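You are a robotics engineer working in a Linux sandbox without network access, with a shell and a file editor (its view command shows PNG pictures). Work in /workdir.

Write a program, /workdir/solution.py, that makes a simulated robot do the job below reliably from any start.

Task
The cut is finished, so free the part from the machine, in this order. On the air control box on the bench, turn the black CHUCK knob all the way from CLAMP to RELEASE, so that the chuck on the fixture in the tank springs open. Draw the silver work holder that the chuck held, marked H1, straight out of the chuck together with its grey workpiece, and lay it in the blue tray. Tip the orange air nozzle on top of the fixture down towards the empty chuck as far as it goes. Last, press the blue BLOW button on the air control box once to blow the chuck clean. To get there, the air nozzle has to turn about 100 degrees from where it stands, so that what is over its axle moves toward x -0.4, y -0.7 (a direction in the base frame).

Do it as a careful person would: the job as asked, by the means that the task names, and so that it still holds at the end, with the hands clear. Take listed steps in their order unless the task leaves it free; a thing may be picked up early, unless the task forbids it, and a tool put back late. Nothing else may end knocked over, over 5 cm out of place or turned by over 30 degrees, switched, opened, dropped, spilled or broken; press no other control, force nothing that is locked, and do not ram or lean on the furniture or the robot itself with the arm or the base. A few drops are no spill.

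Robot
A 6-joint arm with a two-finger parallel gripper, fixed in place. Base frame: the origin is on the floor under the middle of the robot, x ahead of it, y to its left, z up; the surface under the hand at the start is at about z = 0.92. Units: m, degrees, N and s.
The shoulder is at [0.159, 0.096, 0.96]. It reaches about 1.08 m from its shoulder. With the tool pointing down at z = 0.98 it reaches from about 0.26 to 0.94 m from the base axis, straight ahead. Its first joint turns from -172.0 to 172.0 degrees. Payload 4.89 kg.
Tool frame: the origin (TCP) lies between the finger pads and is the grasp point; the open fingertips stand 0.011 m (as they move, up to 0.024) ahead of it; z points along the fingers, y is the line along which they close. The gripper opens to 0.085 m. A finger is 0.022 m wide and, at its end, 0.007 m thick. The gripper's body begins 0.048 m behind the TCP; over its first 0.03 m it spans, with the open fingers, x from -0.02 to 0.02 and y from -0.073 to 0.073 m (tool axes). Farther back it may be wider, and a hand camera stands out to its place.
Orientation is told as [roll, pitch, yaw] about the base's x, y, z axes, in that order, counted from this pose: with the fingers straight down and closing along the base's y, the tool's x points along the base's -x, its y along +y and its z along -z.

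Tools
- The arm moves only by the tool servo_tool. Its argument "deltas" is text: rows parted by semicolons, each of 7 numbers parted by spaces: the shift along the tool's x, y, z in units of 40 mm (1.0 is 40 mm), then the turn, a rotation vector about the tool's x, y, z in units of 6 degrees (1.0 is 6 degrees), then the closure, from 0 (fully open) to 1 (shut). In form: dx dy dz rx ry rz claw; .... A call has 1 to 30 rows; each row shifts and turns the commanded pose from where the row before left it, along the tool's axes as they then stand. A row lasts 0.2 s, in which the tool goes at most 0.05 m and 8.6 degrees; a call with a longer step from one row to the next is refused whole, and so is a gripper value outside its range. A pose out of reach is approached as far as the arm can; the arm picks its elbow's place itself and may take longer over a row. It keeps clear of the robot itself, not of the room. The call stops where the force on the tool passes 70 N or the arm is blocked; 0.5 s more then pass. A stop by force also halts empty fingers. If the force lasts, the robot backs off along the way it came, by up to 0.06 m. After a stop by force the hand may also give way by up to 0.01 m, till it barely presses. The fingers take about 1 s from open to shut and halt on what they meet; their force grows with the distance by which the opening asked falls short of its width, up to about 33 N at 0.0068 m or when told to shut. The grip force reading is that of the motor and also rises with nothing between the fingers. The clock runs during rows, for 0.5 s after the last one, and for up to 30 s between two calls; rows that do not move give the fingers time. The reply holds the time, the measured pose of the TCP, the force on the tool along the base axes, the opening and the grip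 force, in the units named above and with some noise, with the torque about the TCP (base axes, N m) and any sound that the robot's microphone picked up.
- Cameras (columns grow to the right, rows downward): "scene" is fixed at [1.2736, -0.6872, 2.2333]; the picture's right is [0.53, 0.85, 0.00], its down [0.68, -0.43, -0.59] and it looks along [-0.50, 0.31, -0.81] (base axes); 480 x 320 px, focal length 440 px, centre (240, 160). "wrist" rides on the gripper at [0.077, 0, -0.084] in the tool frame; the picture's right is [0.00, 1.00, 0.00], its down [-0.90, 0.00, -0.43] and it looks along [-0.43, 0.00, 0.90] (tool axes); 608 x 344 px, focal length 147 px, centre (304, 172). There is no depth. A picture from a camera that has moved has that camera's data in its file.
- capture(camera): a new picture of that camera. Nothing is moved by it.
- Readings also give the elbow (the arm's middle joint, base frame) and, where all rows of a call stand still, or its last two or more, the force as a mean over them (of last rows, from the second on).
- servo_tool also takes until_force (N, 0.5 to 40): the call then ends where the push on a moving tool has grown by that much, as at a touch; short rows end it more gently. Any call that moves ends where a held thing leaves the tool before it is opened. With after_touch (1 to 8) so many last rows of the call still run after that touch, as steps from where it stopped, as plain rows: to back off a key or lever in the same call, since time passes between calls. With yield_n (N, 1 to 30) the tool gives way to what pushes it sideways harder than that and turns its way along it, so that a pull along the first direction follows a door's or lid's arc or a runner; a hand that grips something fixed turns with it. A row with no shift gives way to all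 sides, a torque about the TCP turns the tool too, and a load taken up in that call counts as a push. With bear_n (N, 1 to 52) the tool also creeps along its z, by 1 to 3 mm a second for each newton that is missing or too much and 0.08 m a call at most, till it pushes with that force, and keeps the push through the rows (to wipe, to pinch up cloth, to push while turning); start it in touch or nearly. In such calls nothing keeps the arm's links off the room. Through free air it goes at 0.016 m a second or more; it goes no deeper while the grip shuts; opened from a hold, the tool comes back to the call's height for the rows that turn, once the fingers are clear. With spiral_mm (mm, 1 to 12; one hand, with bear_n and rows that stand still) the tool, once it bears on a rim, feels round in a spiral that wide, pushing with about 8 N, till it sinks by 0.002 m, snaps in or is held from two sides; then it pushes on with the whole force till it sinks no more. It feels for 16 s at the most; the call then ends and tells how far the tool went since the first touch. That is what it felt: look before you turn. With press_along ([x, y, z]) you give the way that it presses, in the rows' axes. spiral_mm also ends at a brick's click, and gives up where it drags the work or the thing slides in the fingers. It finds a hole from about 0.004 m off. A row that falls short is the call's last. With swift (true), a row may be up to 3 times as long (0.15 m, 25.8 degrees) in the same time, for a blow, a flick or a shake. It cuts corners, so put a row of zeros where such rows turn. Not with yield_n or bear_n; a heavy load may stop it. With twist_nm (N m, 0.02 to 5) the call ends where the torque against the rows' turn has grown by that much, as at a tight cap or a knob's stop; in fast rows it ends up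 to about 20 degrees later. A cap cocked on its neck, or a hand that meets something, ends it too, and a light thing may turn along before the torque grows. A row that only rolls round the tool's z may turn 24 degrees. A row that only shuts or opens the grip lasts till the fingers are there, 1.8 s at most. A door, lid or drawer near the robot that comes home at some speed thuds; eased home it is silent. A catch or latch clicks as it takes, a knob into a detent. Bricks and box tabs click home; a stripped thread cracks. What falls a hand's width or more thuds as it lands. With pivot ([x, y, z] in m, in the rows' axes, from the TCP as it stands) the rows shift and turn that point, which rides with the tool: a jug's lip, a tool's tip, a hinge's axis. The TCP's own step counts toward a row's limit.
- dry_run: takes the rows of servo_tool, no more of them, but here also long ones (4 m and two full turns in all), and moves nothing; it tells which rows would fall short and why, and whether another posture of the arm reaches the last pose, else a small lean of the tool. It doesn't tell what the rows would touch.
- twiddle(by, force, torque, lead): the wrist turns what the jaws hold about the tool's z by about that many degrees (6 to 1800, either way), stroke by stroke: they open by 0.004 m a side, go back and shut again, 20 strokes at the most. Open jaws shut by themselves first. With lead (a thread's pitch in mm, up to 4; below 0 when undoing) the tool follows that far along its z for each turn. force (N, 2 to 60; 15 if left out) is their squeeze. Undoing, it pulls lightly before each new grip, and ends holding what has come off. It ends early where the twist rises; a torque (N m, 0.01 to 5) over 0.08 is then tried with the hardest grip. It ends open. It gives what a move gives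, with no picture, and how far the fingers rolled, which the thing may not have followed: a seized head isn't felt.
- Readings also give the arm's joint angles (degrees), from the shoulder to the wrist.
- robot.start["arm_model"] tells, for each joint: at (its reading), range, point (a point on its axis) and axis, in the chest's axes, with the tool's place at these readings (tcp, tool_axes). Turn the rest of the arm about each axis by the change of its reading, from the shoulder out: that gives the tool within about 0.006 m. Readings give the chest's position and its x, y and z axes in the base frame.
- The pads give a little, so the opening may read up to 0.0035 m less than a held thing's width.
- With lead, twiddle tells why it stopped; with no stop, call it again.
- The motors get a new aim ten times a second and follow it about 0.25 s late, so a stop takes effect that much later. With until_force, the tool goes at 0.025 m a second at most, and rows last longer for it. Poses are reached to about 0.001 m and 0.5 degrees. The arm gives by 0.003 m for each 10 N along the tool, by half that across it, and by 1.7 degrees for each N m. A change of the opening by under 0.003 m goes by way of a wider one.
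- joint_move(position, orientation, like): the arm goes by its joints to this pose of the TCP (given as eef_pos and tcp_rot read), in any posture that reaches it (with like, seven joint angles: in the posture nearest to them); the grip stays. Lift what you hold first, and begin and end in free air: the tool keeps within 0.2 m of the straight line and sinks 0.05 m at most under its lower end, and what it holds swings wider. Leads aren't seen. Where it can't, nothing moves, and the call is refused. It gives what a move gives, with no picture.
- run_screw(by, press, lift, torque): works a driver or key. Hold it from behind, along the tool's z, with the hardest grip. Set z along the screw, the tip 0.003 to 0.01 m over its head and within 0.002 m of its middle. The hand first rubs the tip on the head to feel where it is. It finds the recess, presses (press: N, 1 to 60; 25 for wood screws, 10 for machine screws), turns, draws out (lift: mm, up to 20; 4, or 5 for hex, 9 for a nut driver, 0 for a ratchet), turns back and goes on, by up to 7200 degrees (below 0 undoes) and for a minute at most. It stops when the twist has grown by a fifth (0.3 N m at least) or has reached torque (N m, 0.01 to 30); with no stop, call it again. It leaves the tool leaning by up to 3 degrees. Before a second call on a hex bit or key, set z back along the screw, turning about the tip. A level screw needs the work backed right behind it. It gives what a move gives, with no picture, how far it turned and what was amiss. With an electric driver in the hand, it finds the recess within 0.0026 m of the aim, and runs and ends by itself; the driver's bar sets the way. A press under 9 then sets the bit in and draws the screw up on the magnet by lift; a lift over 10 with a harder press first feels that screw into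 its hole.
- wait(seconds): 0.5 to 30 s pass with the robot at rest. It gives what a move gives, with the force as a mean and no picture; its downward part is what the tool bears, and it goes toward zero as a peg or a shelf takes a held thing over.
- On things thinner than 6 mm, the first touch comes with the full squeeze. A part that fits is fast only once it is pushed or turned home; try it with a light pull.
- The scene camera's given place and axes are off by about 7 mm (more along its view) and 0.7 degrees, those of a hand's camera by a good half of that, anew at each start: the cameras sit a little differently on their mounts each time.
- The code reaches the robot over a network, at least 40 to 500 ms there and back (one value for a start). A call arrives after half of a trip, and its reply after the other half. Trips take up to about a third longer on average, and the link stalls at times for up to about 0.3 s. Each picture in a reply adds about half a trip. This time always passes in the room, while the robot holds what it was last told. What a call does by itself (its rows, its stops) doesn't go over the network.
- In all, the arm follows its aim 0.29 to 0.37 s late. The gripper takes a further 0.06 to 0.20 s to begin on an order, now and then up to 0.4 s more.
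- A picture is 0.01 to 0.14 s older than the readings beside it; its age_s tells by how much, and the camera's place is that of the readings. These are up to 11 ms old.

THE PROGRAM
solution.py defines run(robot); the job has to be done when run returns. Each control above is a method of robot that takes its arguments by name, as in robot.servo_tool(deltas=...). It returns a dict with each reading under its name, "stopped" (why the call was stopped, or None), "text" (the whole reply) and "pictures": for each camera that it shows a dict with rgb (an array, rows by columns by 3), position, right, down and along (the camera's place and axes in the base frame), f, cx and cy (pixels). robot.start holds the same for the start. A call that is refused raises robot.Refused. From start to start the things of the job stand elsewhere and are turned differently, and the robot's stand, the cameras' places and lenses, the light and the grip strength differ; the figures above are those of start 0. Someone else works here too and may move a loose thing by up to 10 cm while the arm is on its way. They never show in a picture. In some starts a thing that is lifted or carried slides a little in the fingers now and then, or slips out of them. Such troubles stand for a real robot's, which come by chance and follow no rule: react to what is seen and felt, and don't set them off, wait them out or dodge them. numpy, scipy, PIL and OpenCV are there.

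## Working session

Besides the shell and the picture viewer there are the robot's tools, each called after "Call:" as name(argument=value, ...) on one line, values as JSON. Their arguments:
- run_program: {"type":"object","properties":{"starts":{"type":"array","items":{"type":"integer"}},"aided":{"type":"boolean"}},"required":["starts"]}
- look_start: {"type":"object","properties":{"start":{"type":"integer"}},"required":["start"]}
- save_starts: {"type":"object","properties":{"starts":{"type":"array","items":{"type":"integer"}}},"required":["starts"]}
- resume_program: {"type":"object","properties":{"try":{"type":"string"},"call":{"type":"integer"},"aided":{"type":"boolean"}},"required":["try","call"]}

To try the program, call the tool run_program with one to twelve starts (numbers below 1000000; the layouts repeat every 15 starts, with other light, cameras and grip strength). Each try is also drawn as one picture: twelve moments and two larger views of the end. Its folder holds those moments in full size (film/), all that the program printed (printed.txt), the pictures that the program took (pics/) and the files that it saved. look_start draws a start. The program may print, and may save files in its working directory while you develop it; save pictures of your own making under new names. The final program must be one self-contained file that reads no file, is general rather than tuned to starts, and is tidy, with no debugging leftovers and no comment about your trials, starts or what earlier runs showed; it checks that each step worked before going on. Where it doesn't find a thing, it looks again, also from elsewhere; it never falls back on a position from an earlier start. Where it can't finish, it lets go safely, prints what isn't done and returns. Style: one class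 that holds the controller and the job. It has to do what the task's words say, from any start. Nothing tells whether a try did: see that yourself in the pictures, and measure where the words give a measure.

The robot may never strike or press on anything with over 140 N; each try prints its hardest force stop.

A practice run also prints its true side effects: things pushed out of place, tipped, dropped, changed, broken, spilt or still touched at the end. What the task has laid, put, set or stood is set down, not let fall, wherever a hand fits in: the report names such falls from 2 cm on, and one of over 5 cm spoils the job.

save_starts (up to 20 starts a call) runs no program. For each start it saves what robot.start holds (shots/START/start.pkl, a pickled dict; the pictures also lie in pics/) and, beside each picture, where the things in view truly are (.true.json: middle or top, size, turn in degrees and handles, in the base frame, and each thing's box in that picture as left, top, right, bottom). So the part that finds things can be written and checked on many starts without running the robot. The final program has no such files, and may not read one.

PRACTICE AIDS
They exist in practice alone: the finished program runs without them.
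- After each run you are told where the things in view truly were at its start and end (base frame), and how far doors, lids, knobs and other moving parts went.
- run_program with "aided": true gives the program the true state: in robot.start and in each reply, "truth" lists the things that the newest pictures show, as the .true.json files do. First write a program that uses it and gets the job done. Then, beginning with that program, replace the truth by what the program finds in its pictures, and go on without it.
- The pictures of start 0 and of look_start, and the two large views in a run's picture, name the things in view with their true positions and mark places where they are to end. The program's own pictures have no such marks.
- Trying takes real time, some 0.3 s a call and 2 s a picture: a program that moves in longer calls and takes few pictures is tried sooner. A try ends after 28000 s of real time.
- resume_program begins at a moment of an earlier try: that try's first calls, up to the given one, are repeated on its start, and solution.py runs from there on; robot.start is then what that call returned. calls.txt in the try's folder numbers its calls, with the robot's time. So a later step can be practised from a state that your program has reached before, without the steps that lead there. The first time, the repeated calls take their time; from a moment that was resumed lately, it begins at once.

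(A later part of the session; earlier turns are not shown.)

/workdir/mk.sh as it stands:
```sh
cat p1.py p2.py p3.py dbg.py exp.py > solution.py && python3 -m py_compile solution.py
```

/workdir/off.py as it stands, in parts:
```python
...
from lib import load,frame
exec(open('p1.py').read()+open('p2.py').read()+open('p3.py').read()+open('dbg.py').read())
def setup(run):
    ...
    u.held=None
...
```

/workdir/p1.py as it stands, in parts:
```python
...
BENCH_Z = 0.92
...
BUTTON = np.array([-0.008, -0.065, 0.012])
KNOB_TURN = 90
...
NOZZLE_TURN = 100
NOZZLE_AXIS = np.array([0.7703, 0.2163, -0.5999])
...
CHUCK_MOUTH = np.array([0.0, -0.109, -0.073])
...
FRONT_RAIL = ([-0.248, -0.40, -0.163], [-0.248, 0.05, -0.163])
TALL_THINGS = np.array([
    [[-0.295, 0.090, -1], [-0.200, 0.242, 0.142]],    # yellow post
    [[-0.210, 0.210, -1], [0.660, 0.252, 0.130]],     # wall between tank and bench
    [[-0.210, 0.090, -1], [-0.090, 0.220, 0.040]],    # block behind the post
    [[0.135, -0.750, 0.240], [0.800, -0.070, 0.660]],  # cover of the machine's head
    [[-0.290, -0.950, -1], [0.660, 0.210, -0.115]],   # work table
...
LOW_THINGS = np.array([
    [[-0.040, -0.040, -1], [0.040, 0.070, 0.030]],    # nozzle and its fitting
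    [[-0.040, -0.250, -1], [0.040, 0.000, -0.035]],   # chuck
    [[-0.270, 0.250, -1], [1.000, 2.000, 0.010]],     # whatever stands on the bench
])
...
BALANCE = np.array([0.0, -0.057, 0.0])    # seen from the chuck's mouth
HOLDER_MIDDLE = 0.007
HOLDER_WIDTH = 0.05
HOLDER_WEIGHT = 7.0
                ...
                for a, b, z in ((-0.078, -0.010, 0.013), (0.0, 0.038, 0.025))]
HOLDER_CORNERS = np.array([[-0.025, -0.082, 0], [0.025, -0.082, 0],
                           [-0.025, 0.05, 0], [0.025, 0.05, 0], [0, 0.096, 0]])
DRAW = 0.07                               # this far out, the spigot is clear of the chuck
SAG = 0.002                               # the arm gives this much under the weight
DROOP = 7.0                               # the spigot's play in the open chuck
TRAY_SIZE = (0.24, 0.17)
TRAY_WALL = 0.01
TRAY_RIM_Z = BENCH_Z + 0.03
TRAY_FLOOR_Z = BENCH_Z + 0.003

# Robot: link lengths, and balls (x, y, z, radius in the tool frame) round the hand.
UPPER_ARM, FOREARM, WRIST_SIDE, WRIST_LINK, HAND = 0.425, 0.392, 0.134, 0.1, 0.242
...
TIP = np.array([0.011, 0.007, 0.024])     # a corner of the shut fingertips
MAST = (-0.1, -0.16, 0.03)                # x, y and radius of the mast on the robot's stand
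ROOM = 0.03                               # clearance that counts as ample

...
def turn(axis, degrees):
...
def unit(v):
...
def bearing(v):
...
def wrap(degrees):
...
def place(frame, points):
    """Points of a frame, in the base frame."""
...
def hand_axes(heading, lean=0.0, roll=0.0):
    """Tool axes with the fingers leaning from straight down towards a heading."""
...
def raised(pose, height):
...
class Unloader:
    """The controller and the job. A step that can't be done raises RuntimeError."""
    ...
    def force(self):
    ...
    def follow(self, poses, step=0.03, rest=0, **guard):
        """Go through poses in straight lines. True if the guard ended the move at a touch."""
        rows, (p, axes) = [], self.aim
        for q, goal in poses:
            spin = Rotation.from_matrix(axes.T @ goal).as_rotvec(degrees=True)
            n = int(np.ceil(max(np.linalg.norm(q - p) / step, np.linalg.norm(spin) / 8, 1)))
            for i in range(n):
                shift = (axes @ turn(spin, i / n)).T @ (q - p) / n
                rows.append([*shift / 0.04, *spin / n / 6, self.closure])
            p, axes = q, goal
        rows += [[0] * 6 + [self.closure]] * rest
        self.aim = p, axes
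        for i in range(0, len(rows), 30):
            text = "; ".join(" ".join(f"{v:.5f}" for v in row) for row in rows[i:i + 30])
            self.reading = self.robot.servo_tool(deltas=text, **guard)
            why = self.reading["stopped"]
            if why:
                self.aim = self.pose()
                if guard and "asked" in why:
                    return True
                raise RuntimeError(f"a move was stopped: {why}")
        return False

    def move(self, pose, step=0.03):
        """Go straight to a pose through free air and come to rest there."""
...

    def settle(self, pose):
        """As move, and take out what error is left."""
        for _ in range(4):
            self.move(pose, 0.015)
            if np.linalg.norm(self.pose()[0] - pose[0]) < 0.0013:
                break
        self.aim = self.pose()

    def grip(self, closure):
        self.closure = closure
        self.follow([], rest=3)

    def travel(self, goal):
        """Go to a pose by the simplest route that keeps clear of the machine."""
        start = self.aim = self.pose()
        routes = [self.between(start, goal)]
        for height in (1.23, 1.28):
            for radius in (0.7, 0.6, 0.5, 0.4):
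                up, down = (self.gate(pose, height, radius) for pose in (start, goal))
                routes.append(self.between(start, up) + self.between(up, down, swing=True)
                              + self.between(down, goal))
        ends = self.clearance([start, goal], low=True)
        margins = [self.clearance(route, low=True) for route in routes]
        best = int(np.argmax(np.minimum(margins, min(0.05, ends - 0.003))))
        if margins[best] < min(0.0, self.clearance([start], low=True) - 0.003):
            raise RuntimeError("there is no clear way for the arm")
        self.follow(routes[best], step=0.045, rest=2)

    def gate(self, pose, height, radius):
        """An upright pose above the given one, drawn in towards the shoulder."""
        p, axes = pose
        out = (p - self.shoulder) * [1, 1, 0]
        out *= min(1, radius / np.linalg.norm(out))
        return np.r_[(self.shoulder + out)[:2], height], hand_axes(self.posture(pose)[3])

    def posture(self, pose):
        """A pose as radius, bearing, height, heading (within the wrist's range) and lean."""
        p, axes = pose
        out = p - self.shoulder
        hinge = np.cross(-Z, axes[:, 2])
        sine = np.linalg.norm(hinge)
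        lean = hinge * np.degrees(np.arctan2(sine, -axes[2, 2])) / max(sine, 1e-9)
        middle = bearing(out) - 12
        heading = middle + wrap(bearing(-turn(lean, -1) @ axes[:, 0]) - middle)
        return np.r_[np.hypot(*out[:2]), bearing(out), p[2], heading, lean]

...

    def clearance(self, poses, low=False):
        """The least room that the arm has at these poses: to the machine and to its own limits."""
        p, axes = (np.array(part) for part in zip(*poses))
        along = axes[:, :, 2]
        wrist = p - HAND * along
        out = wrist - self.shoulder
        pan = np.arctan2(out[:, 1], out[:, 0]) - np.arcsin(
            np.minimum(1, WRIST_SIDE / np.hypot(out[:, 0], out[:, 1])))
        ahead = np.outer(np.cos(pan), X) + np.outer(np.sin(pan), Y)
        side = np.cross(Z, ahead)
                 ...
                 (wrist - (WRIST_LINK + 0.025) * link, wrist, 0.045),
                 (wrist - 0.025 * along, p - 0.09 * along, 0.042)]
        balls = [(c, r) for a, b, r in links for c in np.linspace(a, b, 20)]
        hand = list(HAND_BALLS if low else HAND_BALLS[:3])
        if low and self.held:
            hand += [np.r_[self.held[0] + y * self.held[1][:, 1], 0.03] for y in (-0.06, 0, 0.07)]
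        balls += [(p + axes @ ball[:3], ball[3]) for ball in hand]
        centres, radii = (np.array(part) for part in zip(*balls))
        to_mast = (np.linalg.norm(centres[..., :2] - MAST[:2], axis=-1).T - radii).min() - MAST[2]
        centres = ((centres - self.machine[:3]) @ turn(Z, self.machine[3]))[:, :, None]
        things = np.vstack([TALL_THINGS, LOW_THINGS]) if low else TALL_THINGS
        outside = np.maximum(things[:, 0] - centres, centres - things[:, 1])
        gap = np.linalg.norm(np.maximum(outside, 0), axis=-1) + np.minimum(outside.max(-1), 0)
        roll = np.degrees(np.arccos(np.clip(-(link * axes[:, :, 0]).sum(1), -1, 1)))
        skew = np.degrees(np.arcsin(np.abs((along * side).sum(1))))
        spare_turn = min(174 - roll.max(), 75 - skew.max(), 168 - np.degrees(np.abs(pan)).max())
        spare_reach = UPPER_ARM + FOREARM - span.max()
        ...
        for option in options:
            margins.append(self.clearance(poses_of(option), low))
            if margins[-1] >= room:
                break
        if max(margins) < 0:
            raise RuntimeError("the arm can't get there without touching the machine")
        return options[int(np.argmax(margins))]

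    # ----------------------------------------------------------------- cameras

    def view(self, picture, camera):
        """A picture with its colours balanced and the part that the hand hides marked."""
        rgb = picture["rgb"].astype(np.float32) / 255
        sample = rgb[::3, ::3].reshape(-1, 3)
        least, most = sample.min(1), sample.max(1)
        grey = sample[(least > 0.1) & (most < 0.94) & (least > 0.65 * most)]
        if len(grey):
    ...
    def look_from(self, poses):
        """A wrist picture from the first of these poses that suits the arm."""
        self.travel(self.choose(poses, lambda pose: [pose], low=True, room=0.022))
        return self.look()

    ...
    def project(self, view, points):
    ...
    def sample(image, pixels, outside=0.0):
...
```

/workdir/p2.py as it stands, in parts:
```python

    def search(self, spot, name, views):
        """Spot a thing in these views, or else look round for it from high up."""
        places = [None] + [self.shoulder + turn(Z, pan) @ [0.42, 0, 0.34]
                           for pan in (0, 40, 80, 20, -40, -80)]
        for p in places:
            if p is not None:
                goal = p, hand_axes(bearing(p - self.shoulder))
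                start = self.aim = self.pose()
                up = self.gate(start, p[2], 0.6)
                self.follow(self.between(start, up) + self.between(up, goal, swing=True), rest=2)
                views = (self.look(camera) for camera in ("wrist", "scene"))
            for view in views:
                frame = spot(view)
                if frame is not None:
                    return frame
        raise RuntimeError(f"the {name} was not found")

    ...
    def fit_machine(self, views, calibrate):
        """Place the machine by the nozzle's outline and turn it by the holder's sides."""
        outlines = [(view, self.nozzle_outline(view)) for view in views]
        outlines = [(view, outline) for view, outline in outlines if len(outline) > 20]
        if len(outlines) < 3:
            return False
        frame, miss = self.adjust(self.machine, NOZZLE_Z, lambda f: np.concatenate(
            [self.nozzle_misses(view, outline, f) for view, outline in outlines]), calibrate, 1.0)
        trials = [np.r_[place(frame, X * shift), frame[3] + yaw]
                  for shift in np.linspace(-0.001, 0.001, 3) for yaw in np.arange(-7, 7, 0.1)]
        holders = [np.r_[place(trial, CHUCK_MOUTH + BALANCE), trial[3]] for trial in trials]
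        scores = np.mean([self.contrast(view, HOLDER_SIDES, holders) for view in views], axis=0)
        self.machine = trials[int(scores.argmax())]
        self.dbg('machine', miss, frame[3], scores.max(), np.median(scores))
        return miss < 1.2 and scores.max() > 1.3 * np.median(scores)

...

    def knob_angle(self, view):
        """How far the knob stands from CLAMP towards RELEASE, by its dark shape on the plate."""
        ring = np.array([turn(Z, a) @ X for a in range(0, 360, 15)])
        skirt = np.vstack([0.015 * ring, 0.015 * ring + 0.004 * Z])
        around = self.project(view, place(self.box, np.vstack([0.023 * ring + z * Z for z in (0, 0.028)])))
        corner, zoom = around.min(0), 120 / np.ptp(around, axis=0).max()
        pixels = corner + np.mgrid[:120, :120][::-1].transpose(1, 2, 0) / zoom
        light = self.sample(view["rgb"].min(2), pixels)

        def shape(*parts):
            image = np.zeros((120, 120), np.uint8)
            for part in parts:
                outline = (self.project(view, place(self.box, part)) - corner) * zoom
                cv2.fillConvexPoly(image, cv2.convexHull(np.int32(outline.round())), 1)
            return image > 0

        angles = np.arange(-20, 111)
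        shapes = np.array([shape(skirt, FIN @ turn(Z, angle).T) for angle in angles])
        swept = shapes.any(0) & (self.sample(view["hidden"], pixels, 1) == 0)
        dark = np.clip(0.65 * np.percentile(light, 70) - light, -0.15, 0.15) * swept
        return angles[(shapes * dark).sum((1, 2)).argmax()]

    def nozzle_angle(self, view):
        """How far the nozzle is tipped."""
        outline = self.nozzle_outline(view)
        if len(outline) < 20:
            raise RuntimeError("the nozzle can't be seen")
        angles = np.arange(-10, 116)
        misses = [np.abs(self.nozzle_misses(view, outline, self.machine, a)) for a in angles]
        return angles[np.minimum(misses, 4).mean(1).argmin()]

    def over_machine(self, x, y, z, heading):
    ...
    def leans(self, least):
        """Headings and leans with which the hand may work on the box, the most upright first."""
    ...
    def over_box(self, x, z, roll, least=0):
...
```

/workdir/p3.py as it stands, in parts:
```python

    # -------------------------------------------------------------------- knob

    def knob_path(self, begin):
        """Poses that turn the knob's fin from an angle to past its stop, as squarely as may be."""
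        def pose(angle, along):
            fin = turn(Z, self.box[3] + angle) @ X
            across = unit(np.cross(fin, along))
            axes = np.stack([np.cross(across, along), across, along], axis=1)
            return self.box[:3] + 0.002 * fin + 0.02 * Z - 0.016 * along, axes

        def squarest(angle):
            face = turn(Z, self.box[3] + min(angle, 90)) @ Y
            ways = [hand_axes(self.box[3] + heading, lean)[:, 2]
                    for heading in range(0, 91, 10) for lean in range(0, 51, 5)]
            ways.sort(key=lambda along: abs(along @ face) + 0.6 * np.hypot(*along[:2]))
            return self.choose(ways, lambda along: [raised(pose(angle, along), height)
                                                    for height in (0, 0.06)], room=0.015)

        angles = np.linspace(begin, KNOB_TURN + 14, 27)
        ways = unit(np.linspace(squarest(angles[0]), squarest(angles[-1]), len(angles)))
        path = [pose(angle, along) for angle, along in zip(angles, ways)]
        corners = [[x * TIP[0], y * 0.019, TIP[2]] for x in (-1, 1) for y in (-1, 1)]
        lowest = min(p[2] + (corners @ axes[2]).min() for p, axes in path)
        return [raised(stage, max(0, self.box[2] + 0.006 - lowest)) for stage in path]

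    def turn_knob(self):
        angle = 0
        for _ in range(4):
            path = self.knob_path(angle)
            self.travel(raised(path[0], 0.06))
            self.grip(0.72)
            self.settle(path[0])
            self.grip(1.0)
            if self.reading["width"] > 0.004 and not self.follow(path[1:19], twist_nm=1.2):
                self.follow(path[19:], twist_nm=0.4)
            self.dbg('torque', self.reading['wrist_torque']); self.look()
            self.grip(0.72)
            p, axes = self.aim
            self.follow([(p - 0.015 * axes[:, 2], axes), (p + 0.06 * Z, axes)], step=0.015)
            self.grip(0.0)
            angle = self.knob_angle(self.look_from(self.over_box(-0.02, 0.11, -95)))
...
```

View /workdir/pics/a.png

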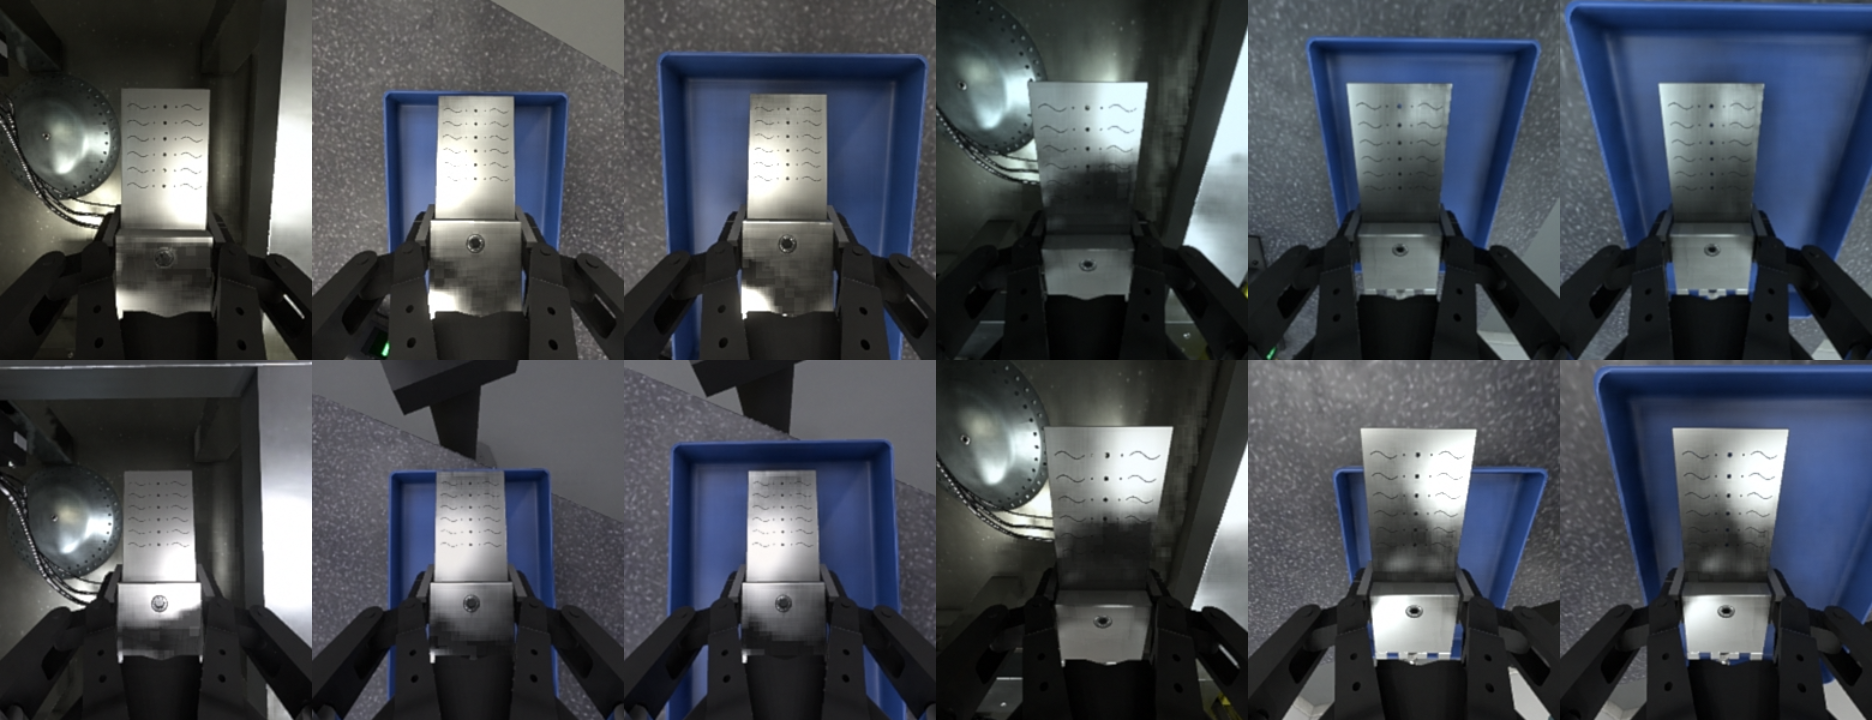

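```bash
cd /workdir && cat p1.py p2.py > main.py && python3 - <<'E'
import re
s=open('main.py').read()
s=re.sub(r" *self\.dbg\(.*\)\n","",s)
def rep(a,b):
    global s
    assert s.count(a)==1,(s.count(a),a)
    s=s.replace(a,b)
def between(a,b,new):
    global s
    i=s.index(a);j=s.index(b,i);s=s[:i]+new+s[j:]
rep("MAST = (-0.1, -0.16, 0.03)  ","MAST = (-0.06, -0.155, 0.03)")
rep('''            why = self.reading["stopped"]
            if why:
''','''            why = self.reading["stopped"]
            if not why and "out of reach" in self.reading["text"]:
                why = "the pose is out of reach"
            if why:
''')
between("    def settle(self","    def grip(self",'''    def feel(self, pose, force):
        """Go slowly to a pose. True if something that stays put stops the tool on the way."""
        for _ in range(5):
            before = self.pose()[0]
            if not self.follow([pose], step=0.005, until_force=force):
                return False
            if np.linalg.norm(self.pose()[0] - before) < 0.003:
                break
        return True

    def approach(self, pose, name):
        """Go exactly to a pose that lies close to a thing but doesn't touch it."""
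        for _ in range(3):
            self.aim = self.pose()
            if self.follow([pose], step=0.005, rest=2, until_force=12):
                raise RuntimeError(f"something is in the fingers' way at the {name}")
            if np.linalg.norm(self.pose()[0] - pose[0]) < 0.0013:
                break
        self.aim = self.pose()

''')
between("    def travel(self","    def posture(self",'''    def travel(self, goal):
        """Go to a pose by the simplest route that keeps clear of the machine."""
        def merit(route):
            gaps = self.clearances([start] + route, low=True)
            ramp = 0.004 * np.arange(-2, len(gaps) - 2)
            wanted = np.clip(np.minimum(gaps[0] + ramp, gaps[-1] + ramp[::-1]), 0.005, 0.05)
            return (gaps / wanted)[1:].min()

        start = self.aim = self.pose()
        routes = [self.between(start, goal)]
        for height in (1.23, 1.28):
            for radius in (0.7, 0.6, 0.5, 0.42):
                up, down = (self.gate(pose, height, radius) for pose in (start, goal))
                routes.append(self.between(start, up) + self.between(up, down, swing=True)
                              + self.between(down, goal))
        self.follow(self.first_good(routes, merit, 1.0), step=0.045, rest=2)

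    def gate(self, pose, height, radius):
        """An upright pose above the given one, at most at this radius from the shoulder."""
        out, pan, _, heading = self.posture(pose)[:4]
        p = self.shoulder + turn(Z, pan) @ X * min(max(out, 0.5), radius)
        return np.r_[p[:2], height], hand_axes(heading)

''')
rep('''    def clearance(self, poses, low=False):
        """The least room that the arm has at these poses: to the machine and to its own limits."""''','''    def clearances(self, poses, low=False):
        """The room that the arm has at each pose: to the machine and to its own limits."""''')
between("        to_mast =","    # ----------------------------------------------------------------- cameras",'''        to_mast = np.linalg.norm(centres[..., :2] - MAST[:2], axis=-1) - MAST[2]
        centres = ((centres - self.machine[:3]) @ turn(Z, self.machine[3]))[:, :, None]
        things = np.vstack([TALL_THINGS, LOW_THINGS]) if low else TALL_THINGS
        outside = np.maximum(things[:, 0] - centres, centres - things[:, 1])
        to_things = np.linalg.norm(np.maximum(outside, 0), axis=-1) + np.minimum(outside.max(-1), 0)
        gaps = np.minimum(to_things.min(-1), to_mast) - radii[:, None]
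        roll = np.degrees(np.arccos(np.clip(-(link * axes[:, :, 0]).sum(1), -1, 1)))
        skew = np.degrees(np.arcsin(np.abs((along * side).sum(1))))
        spare_turn = np.array([174 - roll, 75 - skew, 168 - np.degrees(np.abs(pan))])
        spare_reach = UPPER_ARM + FOREARM - span
        return np.vstack([gaps, 0.7 * spare_reach, 0.003 * spare_turn]).min(0)

    @staticmethod
    def first_good(options, merit, enough):
        """The first option with enough merit, else the best one that has any."""
        merits = []
        for option in options:
            merits.append(merit(option))
            if merits[-1] >= enough:
                break
        if max(merits) <= 0:
            raise RuntimeError("the arm can't get there without touching the machine")
        return options[int(np.argmax(merits))]

    def choose(self, options, poses_of, low=False, room=ROOM):
        """The first option whose poses leave the arm ample room, else the one that leaves most."""
        return self.first_good(options, lambda o: self.clearances(poses_of(o), low).min(), room)

''')
rep("ROOM = 0.03 ","ROOM = 0.022")
rep(", low=True, room=0.022))",", low=True))")
rep("turn(Z, pan) @ [0.42, 0, 0.34]","turn(Z, pan) @ [0.5, 0, 0.34]")
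rep("scores.max() > 1.3 * np.median(scores)","scores.max() > max(0.12, 1.8 * np.median(scores))")
between("    def knob_angle(self","        ring =",'''    def knob_angle(self, views):
        """How far the knob stands from CLAMP towards RELEASE."""
        angles = np.arange(-20, KNOB_TURN + 21)
        return angles[sum(self.knob_scores(view, angles) for view in views).argmax()]

    def knob_scores(self, view, angles):
        """For each angle, how well a knob that stands so covers the dark shape on the plate."""
''')
rep("        angles = np.arange(-20, 111)\n","")
rep("return angles[(shapes * dark).sum((1, 2)).argmax()]","return (shapes * dark).sum((1, 2))")
rep("np.arange(-10, 116)","np.arange(-10, NOZZLE_TURN + 16)")
rep('''    def search(self, spot''','''    def spot_holder(self, views, near):
        """The pose of a holder that lies near a place, by the straight edges of its top faces."""
        cell, half = 0.002, 140
        steps = np.arange(-half, half + 1) * cell
        grid = np.stack(np.meshgrid(steps, steps, [0.0]), axis=-1)[:, :, 0]
        middle = np.r_[near[:2], LYING_Z]
        heights = {z for faces in HOLDER_TOPS for *_, z in faces}
        tops = {z: [] for z in heights}
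        for view in views:
            for z in heights:
                pixels = self.project(view, middle + grid + z * Z)
                tops[z].append(np.where(self.sample(view["hidden"], pixels, 1) > 0, np.nan,
                                        self.sample(np.sqrt(view["rgb"][..., 0]), pixels)))

        def edge(slopes, x, y, width, length):
            """For each place of the holder, how plainly one of its edges shows."""
            size = int(width / cell) | 1, int(length / cell) | 1
            plain = np.mean([np.sqrt(np.abs(cv2.blur(slope, size))) for slope in slopes], axis=0)
            return np.roll(plain, (-round(y / cell), -round(x / cell)), axis=(0, 1))

        best, best_score = None, 0.0
        for yaw in np.arange(0, 360, 3):
            spin = cv2.getRotationMatrix2D((half, half), float(yaw), 1)
            slopes = {z: np.nan_to_num([np.gradient(cv2.warpAffine(
                top, spin, top.shape, borderValue=np.nan)) for top in tops[z]]) for z in heights}
            for faces in HOLDER_TOPS:
                edges = []
                for x, front, back, z in faces:
                    edges += [edge(slopes[z][:, 1], side, (front + back) / 2, 0, back - front)
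                              for side in (-x, x)] + [edge(slopes[z][:, 0], 0, front, 2 * x, 0)]
                scores = np.mean(edges, axis=0) + np.min(edges, axis=0)
                if scores.max() > best_score:
                    best_score = scores.max()
                    spot = grid[np.unravel_index(scores.argmax(), scores.shape)]
                    best = place(np.r_[middle, yaw], spot), turn(Z, yaw)
        self.score = best_score
        return best

    def search(self, spot''')
rep("HOLDER_CORNERS =",'''HOLDER_TOPS = [    # half width, front, back and height of both parts: lying flat, or on its side
    [(0.025, -0.082, -0.010, 0.013), (0.025, -0.004, 0.040, 0.025)],
    [(0.013, -0.082, -0.010, 0.025), (0.025, -0.004, 0.040, 0.025)]]
HOLDER_CORNERS =''')
rep("TRAY_FLOOR_Z = BENCH_Z + 0.003\n","LYING_Z = BENCH_Z + 0.003 + HOLDER_WIDTH / 2    # of the holder's axis in the tray\n")
s+='''
    # -------------------------------------------------------------------- knob

    def knob_path(self, begin):
        """Poses that turn the knob's fin from an angle to past its stop, as squarely as may be."""
        def pose(angle, along):
            fin = turn(Z, self.box[3] + angle) @ X
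            across = unit(np.cross(fin, along))
            axes = np.stack([np.cross(across, along), across, along], axis=1)
            return self.box[:3] + 0.002 * fin + 0.02 * Z - 0.016 * along, axes

        def squarest(angle):
            face = turn(Z, self.box[3] + min(angle, KNOB_TURN)) @ Y
            ways = [hand_axes(self.box[3] + heading, lean)[:, 2]
                    for heading in range(0, 91, 10) for lean in range(0, 51, 5)]
            ways.sort(key=lambda way: abs(way @ face) + 0.6 * np.hypot(*way[:2]))
            return self.choose(ways, lambda way: [raised(pose(angle, way), height)
                                                  for height in (0, 0.06)], room=0.015)

        angles = np.linspace(begin, KNOB_TURN + 14, 27)
        ways = unit(np.linspace(squarest(angles[0]), squarest(angles[-1]), len(angles)))
        path = [pose(angle, way) for angle, way in zip(angles, ways)]
        corners = [[x * TIP[0], y * 0.019, TIP[2]] for x in (-1, 1) for y in (-1, 1)]
        lowest = min(p[2] + (corners @ axes[2]).min() for p, axes in path)
        return [raised(stage, max(0, self.box[2] + 0.006 - lowest)) for stage in path]

    def turn_knob(self):
        angle = 0
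        for _ in range(4):
            path = self.knob_path(angle)
            self.travel(raised(path[0], 0.06))
            self.grip(ROUND_FIN)
            self.approach(path[0], "knob")
            self.grip(SHUT)
            if self.reading["width"] > 0.004 and not self.follow(path[1:19], twist_nm=1.2):
                self.follow(path[19:], twist_nm=0.4)
            self.grip(ROUND_FIN)
            p, axes = self.aim
            self.follow([(p - 0.015 * axes[:, 2], axes), raised(self.aim, 0.06)], step=0.015)
            self.grip(OPEN)
            angle = self.knob_angle([self.look(), self.look_from(self.over_box(-0.02, 0.11, -95))])
            if angle > KNOB_TURN - 7:
                return
        raise RuntimeError(f"the knob is turned by only about {angle} degrees")

    # ------------------------------------------------------------------ holder

    @staticmethod
    def holding(holder, held):
        """The tool pose that goes with a pose of the holder, for this hold on it."""
        axes = holder[1] @ held[1].T
        return holder[0] - axes @ held[0], axes

    def holds(self):
        return abs(self.reading["width"] - HOLDER_WIDTH) < 0.008

    def in_chuck(self, droop=0.0, drawn=0.0):
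        """The holder's pose in the chuck, hanging by an angle or drawn out by a length."""
        axes = turn(X, droop)
        return (place(self.machine, CHUCK_MOUTH + axes @ BALANCE - drawn * Y),
                turn(Z, self.machine[3]) @ axes)

    def in_tray(self):
        """Poses in which the holder may lie in the tray, the most central first."""
        poses = []
        for aside, skew in ((0, 0), (0, 15), (0, -15), (0.03, 0), (-0.03, 0), (0, 28), (0, -28)):
            for way in (90, -90):
                axes = turn(Z, self.tray[3] + way + skew)
                p = place(self.tray, aside * Y) - HOLDER_MIDDLE * axes[:, 1]
                poses.append((np.r_[p[:2], LYING_Z], axes))
        return poses

    def room_in_tray(self, holder):
        """How far a holder at this pose keeps from the tray's walls."""
        corners = (holder[0] + HOLDER_CORNERS @ holder[1].T - self.tray[:3]) @ turn(Z, self.tray[3])
        return (np.divide(TRAY_SIZE, 2) - TRAY_WALL - np.abs(corners[:, :2])).min()

    def plan(self, holds, stations):
        """A hold and a pose in the tray that suit the arm there and at the holder's stations."""
        options = [(held, spot) for held in holds for spot in self.in_tray()]
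        return self.choose(options, lambda option: [
            raised(self.holding(holder, option[0]), height)
            for holder in stations + [option[1]] for height in (0, HOVER)])

    @staticmethod
    def ways_to_hold(headings):
        """Holds from above at the point of balance, the most upright first."""
        grips = [hand_axes(heading, -lean).T for lean in (0, 10, 20, 28) for heading in headings]
        return [(-0.003 * axes[:, 2], axes) for axes in grips]

    def draw_holder(self):
        stations = [self.in_chuck(droop=DROOP), self.in_chuck(), self.in_chuck(drawn=DRAW)]
        held, _ = self.plan(self.ways_to_hold([90]), stations)
        hanging, level, drawn = (self.holding(holder, held) for holder in stations)
        self.travel(raised(hanging, HOVER))
        self.approach(hanging, "holder")
        self.grip(SHUT)
        if not self.holds():
            raise RuntimeError("the fingers did not close on the holder")
        if self.feel(raised(level, SAG), force=25) or self.feel(raised(drawn, SAG), force=20):
            raise RuntimeError("the chuck does not let go of the holder")
        self.held = held
        self.move(raised(drawn, HOVER), step=0.02)
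        if not self.holds():
            raise RuntimeError("the holder is no longer in the fingers")

    def see_tray(self):
        self.tray = self.search(self.spot_tray, "tray", (self.look(c) for c in ("wrist", "scene")))

    def see_holder(self, near):
        """Find the lying holder in pictures from both sides of a place, then from higher up."""
        heading = bearing(near - self.shoulder)
        for height in (0.13, 0.2):
            frame = np.r_[near[:2], LYING_Z + height, heading]
            views = [self.look_from([(place(frame, [back, side, 0]), hand_axes(heading, lean))
                                     for back, lean in ((0, 15), (0, 0), (-0.03, 25), (-0.06, 40))
                                     for side in (aside, 0, -aside / 2)]) for aside in (0.03, -0.03)]
            holder = self.spot_holder(views, near)
            if holder:
                return holder
        raise RuntimeError("the holder can't be seen on the bench")

    def set_down(self, lowest):
        """Lower the holder, to this pose at most, till something else bears its weight."""
        for _ in range(6):
            if not self.follow([lowest], step=0.004, until_force=9):
                return False
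            self.follow([raised(self.pose(), -0.003)], rest=3)
            if self.force()[2] > -0.4 * HOLDER_WEIGHT:
                return True
        return False

    def let_go(self):
        self.grip(ROUND_HOLDER)
        self.held = None
        self.move(raised(self.pose(), np.clip(1.23 - self.pose()[0][2], 0, HOVER)), step=0.02)
        self.grip(OPEN)

    def carry_to_tray(self):
        """Set the holder down where the tray was seen to stand just before."""
        for attempt in range(6):
            _, spot = self.plan([self.held], [])
            down = self.holding(spot, self.held)
            self.travel(raised(down, HOVER))
            self.move(raised(down, 0.07))
            self.see_tray()
            if self.room_in_tray(spot) > 0.008 and self.set_down(raised(down, -0.02)):
                # A high touch is the rim, or else a holder that has slid down in the fingers.
                if self.pose()[0][2] - down[0][2] < 0.02 + 0.004 * attempt:
                    return
            self.move(raised(down, HOVER))
        raise RuntimeError("the holder could not be set down in the tray")

    def pick_up(self, holder):
        held, _ = self.plan(self.ways_to_hold([90, -90]), [holder])
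        down = self.holding(holder, held)
        self.travel(raised(down, HOVER))
        if self.feel(down, force=8):
            self.move(raised(self.pose(), 0.012))
        self.grip(SHUT)
        if not self.holds():
            raise RuntimeError("the holder could not be picked up again")
        self.held = held
        self.move(raised(down, HOVER), step=0.015)

    def lay_holder(self):
        for _ in range(3):
            try:
                self.carry_to_tray()
            except RuntimeError:
                self.grip(SHUT)
                if self.holds():
                    raise
            last = self.pose()[0]
            self.let_go()
            if (last - self.machine[:3]) @ turn(Z, self.machine[3]) @ Y < BENCH_BEGINS:
                raise RuntimeError("the holder slipped out of the fingers over the tank")
            holder = self.see_holder(last)
            self.see_tray()
            if self.room_in_tray(holder) > -0.006:
                return
            self.pick_up(holder)
        raise RuntimeError("the holder does not lie in the tray")

    # ------------------------------------------------------- nozzle and button

    def tip_nozzle(self):
        """Push the spout round its joint with an edge of the shut fingers, up to its stop."""
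        def pose(axes, angle):
            spout = turn(Z, 44 + angle) @ -X
            edge = [TIP[0], TIP[1] * np.clip(3 * spout[0], -1, 1), 0.012]
            behind = 0.03 * spout - 0.0055 * np.cross(Z, spout)
            return self.machine[:3] + joint @ behind - axes @ edge, axes

        heading, lean = self.machine[3] + bearing(NOZZLE_AXIS), np.degrees(np.arccos(-NOZZLE_AXIS[2]))
        joint = hand_axes(heading, lean)
        ways = [hand_axes(heading + a, lean - b) for a, b in ((0, 0), (9, 0), (9, 8), (16, 8))]
        way = self.choose(ways, lambda w: [pose(w, a) for a in (-12, NOZZLE_TURN)], room=0.03)
        angle = 0
        for _ in range(3):
            self.travel(raised(pose(way, angle - 12), 0.07))
            self.grip(SHUT)
            self.approach(pose(way, angle - 12), "nozzle")
            path = [pose(way, a) for a in np.linspace(angle - 8, NOZZLE_TURN + 22, 30)]
            at_stop = self.follow(path, until_force=8)
            self.move(pose(way, NOZZLE_TURN - 20))
            self.move(raised(self.aim, 0.07))
            self.grip(OPEN)
            angle = self.nozzle_angle(self.look_from(self.over_machine(0.01, -0.02, 0.085, 0)))
            if at_stop and angle > NOZZLE_TURN - 10:
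                return
        raise RuntimeError(f"the nozzle is tipped by only about {angle} degrees")

    def press_blow(self):
        """Press the button home, once, with the lowest edge of the shut fingertips."""
        def pose(way, height):
            axes = hand_axes(*way)
            return place(self.box, BUTTON + [-0.002, 0, height]) - axes @ (TIP * [1, 0, 1]), axes

        way = self.choose(self.leans(25), lambda w: [pose(w, -0.005), pose(w, 0.07)], room=0.015)
        self.travel(pose(way, 0.07))
        self.grip(SHUT)
        self.approach(pose(way, 0.006), "button")
        touched = self.follow([pose(way, -0.018)], step=0.001, until_force=10)
        depth = pose(way, 0)[0][2] - self.pose()[0][2]
        clicked = "click" in self.reading["text"]
        self.move(pose(way, 0.07))
        if not (clicked or touched and 0.0035 < depth < 0.009):
            raise RuntimeError("the button did not go in")

    # --------------------------------------------------------------------- job

    def withdraw(self):
        """Put down what is still held, and take the open hand up and away."""
        if self.held and self.holds():
            down = self.holding(self.plan([self.held], [])[1], self.held)
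            self.travel(raised(down, HOVER))
            if not self.set_down(raised(down, -0.02)):
                raise RuntimeError("there is nothing to set the holder down on")
        if self.reading["width"] > 0.004:
            self.let_go()
        self.travel(self.gate(self.pose(), 1.23, 0.6))
        self.grip(OPEN)

    def work(self):
        steps = [(self.survey, "find the fixture, the control box and the tray"),
                 (self.turn_knob, "turn the CHUCK knob to RELEASE"),
                 (self.draw_holder, "draw the holder out of the chuck"),
                 (self.lay_holder, "lay the holder in the tray"),
                 (self.tip_nozzle, "tip the air nozzle down"),
                 (self.press_blow, "press BLOW")]
        try:
            while steps:
                steps[0][0]()
                steps.pop(0)
        except (RuntimeError, self.robot.Refused) as trouble:
            print(f"Stopped, as {trouble}. Not done: {'; '.join(name for _, name in steps)}.")
        try:
            if self.machine is not None:
                self.withdraw()
        except (RuntimeError, self.robot.Refused) as trouble:
            print(f"The hand is not drawn back, as {trouble}.")


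def run(robot):
    Unloader(robot).work()
'''
rep("ROOM = 0.022",'''OPEN, ROUND_HOLDER, ROUND_FIN, SHUT = 0.0, 0.15, 0.72, 1.0    # closures of the fingers
HOVER = 0.11                              # height from which the holder is taken and set down
ROOM = 0.022''')
rep("TALL_THINGS = np.array([","BENCH_BEGINS = 0.25\nTALL_THINGS = np.array([")
open('main.py','w').write(s)
E
cat > dbg.py <<'E'


import pickle, time, traceback
np.set_printoptions(precision=4, suppress=True, linewidth=200)
class Dev(Unloader):
    log = []
    def look(self, camera="wrist"):
        pic = self.robot.capture(camera=camera)["pictures"][camera]
        self.log.append(dict(name=str(len(self.log)), pic=pic, camera=camera, held=self.held, mount=self.mount, box=self.box, machine=self.machine, tray=self.tray, pose=self.pose()))
        print('    pic', len(self.log) - 1)
        return self.view(pic, camera)
    def survey(self):
        super().survey(); print('    FIT', self.machine, self.box, self.mount, self.tray)
    def knob_angle(self, v):
        a = super().knob_angle(v); print('    knob', a, *[Unloader.knob_angle(self, [x]) for x in v]); return a
    def nozzle_angle(self, v):
        a = super().nozzle_angle(v); print('    nozzle', a); return a
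    def see_tray(self):
        super().see_tray(); print('    tray', self.tray)
    def see_holder(self, near):
        h = super().see_holder(near); print('    lying', h[0][:2].round(3), round(bearing(h[1][:, 0])), 'room %.3f' % self.room_in_tray(h)); return h
    def set_down(self, low):
        r = super().set_down(low); print('    high %.4f' % (self.pose()[0][2] - low[0][2] - .02), r); return r
    def fit_box(self, v):
        r = super().fit_box(v); print('    fit_box', r, self.box); return r
    def fit_machine(self, v, calibrate):
        r = super().fit_machine(v, calibrate); print('    fit_machine', r, self.machine); return r
    def follow(self, poses, step=0.03, rest=0, **guard):
        goal = poses[-1] if poses else self.aim
        cl = self.clearances(poses).min() if poses and self.machine is not None and guard.get('until_force') not in (9, 10) else 0
        try: return super().follow(poses, step, rest, **guard)
        finally:
            r = self.reading; p, R = self.pose()
            fr = np.zeros(4) if self.machine is None else self.box if self.box is not None and np.linalg.norm(p - self.box[:3]) < .2 else self.machine
            f = lambda v, k=1, n=1: np.round(turn(Z, -fr[3]) @ np.array(v) * k, n).tolist()
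            extra = [l[:200].replace('the force on the tool changed by as much as was asked', 'touch').split('; the commanded')[0] for l in r['text'].split('\n') if l.split(':')[0] not in ('t','eef_pos','tcp_rot','wrist_force','wrist_torque','width','grip_force','joint angles','elbow','chest position','chest axes','mean force',"joints allow a turn about the tool's z of")]
            print(r['t'], f(p - fr[:3], 1000), 'e', f(p - goal[0], 1000), '%.1f' % np.degrees(Rotation.from_matrix(R @ goal[1].T).magnitude()), 'lean %d' % round(np.degrees(np.arccos(-goal[1][2, 2].clip(-1, 1)))), 'cl %d' % (cl * 1000), 'F', f(self.force()), 'Tz', r['wrist_torque'][2], 'w', r['width'], r['grip_force'], *extra)
E
cat > exp.py <<'E'
def run(robot):
    import io, contextlib
    u = Dev(robot); buf = io.StringIO()
    try:
        with contextlib.redirect_stdout(buf):
            u.work()
    finally:
        t = buf.getvalue()
        print([l[-200:] for l in t.split('\n') if l.startswith(('Stopped', 'The hand')) or 'leant' in l] or 'OK')
        open('trace.txt', 'w').write(t)
        pickle.dump(u.log, open('log.pkl', 'wb'))
E
echo 'cat main.py dbg.py exp.py > solution.py && python3 -m py_compile solution.py' > mk.sh
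sed -i "s/open('p1.py').read()+open('p2.py').read()+open('p3.py').read()+/open('main.py').read()+/" off.py
cat > t3.py <<'E'
from off import *
import glob,time
for d in sorted(glob.glob('runs/01[012]_*')):
    try: u,L,V,tm,tb=setup(d[5:])
    except Exception as e: continue
    k=[i for i in range(1,len(L)) if L[i-1]['held'] and not L[i]['held']]
    if not k: continue
    k=k[0];u.mount=L[k]['mount'];u.tray=L[k]['tray'];p,R=L[k]['pose'];held=L[k-1]['held']
    t=time.time();h=u.spot_holder([V[k]],p);sc=u.score
    u.spot_holder([V[4]],u.tray)
    print(d,((h[0]-p)[:2]*1000).round(),round(wrap(bearing(h[1][:,0])-bearing((R@held[1])[:,0]))),'%.3f  empty %.3f room %.3f'%(sc,u.score,u.room_in_tray(h)),round(time.time()-t,1))
E
python3 t3.py
```

```text
runs/010_start0 [-0. -3.] 1 0.629  empty 0.457 room 0.020 1.0
runs/011_start1 [ 9. -4.] 1 0.597  empty 0.428 room 0.011 1.0
runs/011_start2 [-6. -3.] 0 0.647  empty 0.236 room 0.011 1.0
runs/011_start3 [ 3. -2.] -2 0.553  empty 0.432 room 0.015 1.0
runs/011_start4 [-7.  2.] -2 0.606  empty 0.205 room 0.012 1.0
runs/011_start5 [1. 4.] 0 0.637  empty 0.452 room 0.008 1.0
runs/011_start7 [6. 2.] 0 0.692  empty 0.182 room 0.012 1.0
runs/012_start10 [-3. -3.] 0 0.730  empty 0.492 room 0.018 1.0
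runs/012_start11 [ 1. -6.] 2 0.627  empty 0.502 room 0.018 1.0
runs/012_start13 [ 5. -5.] 0 0.647  empty 0.369 room 0.021 1.0
runs/012_start14 [ 2. -6.] 2 0.587  empty 0.471 room 0.015 0.9
runs/012_start6 [1. 2.] 0 0.691  empty 0.526 room 0.021 1.0
runs/012_start8 [-4.  4.] 0 0.623  empty 0.193 room 0.013 1.0
runs/012_start9 [0. 0.] 0 0.689  empty 0.487 room 0.009 1.0
```

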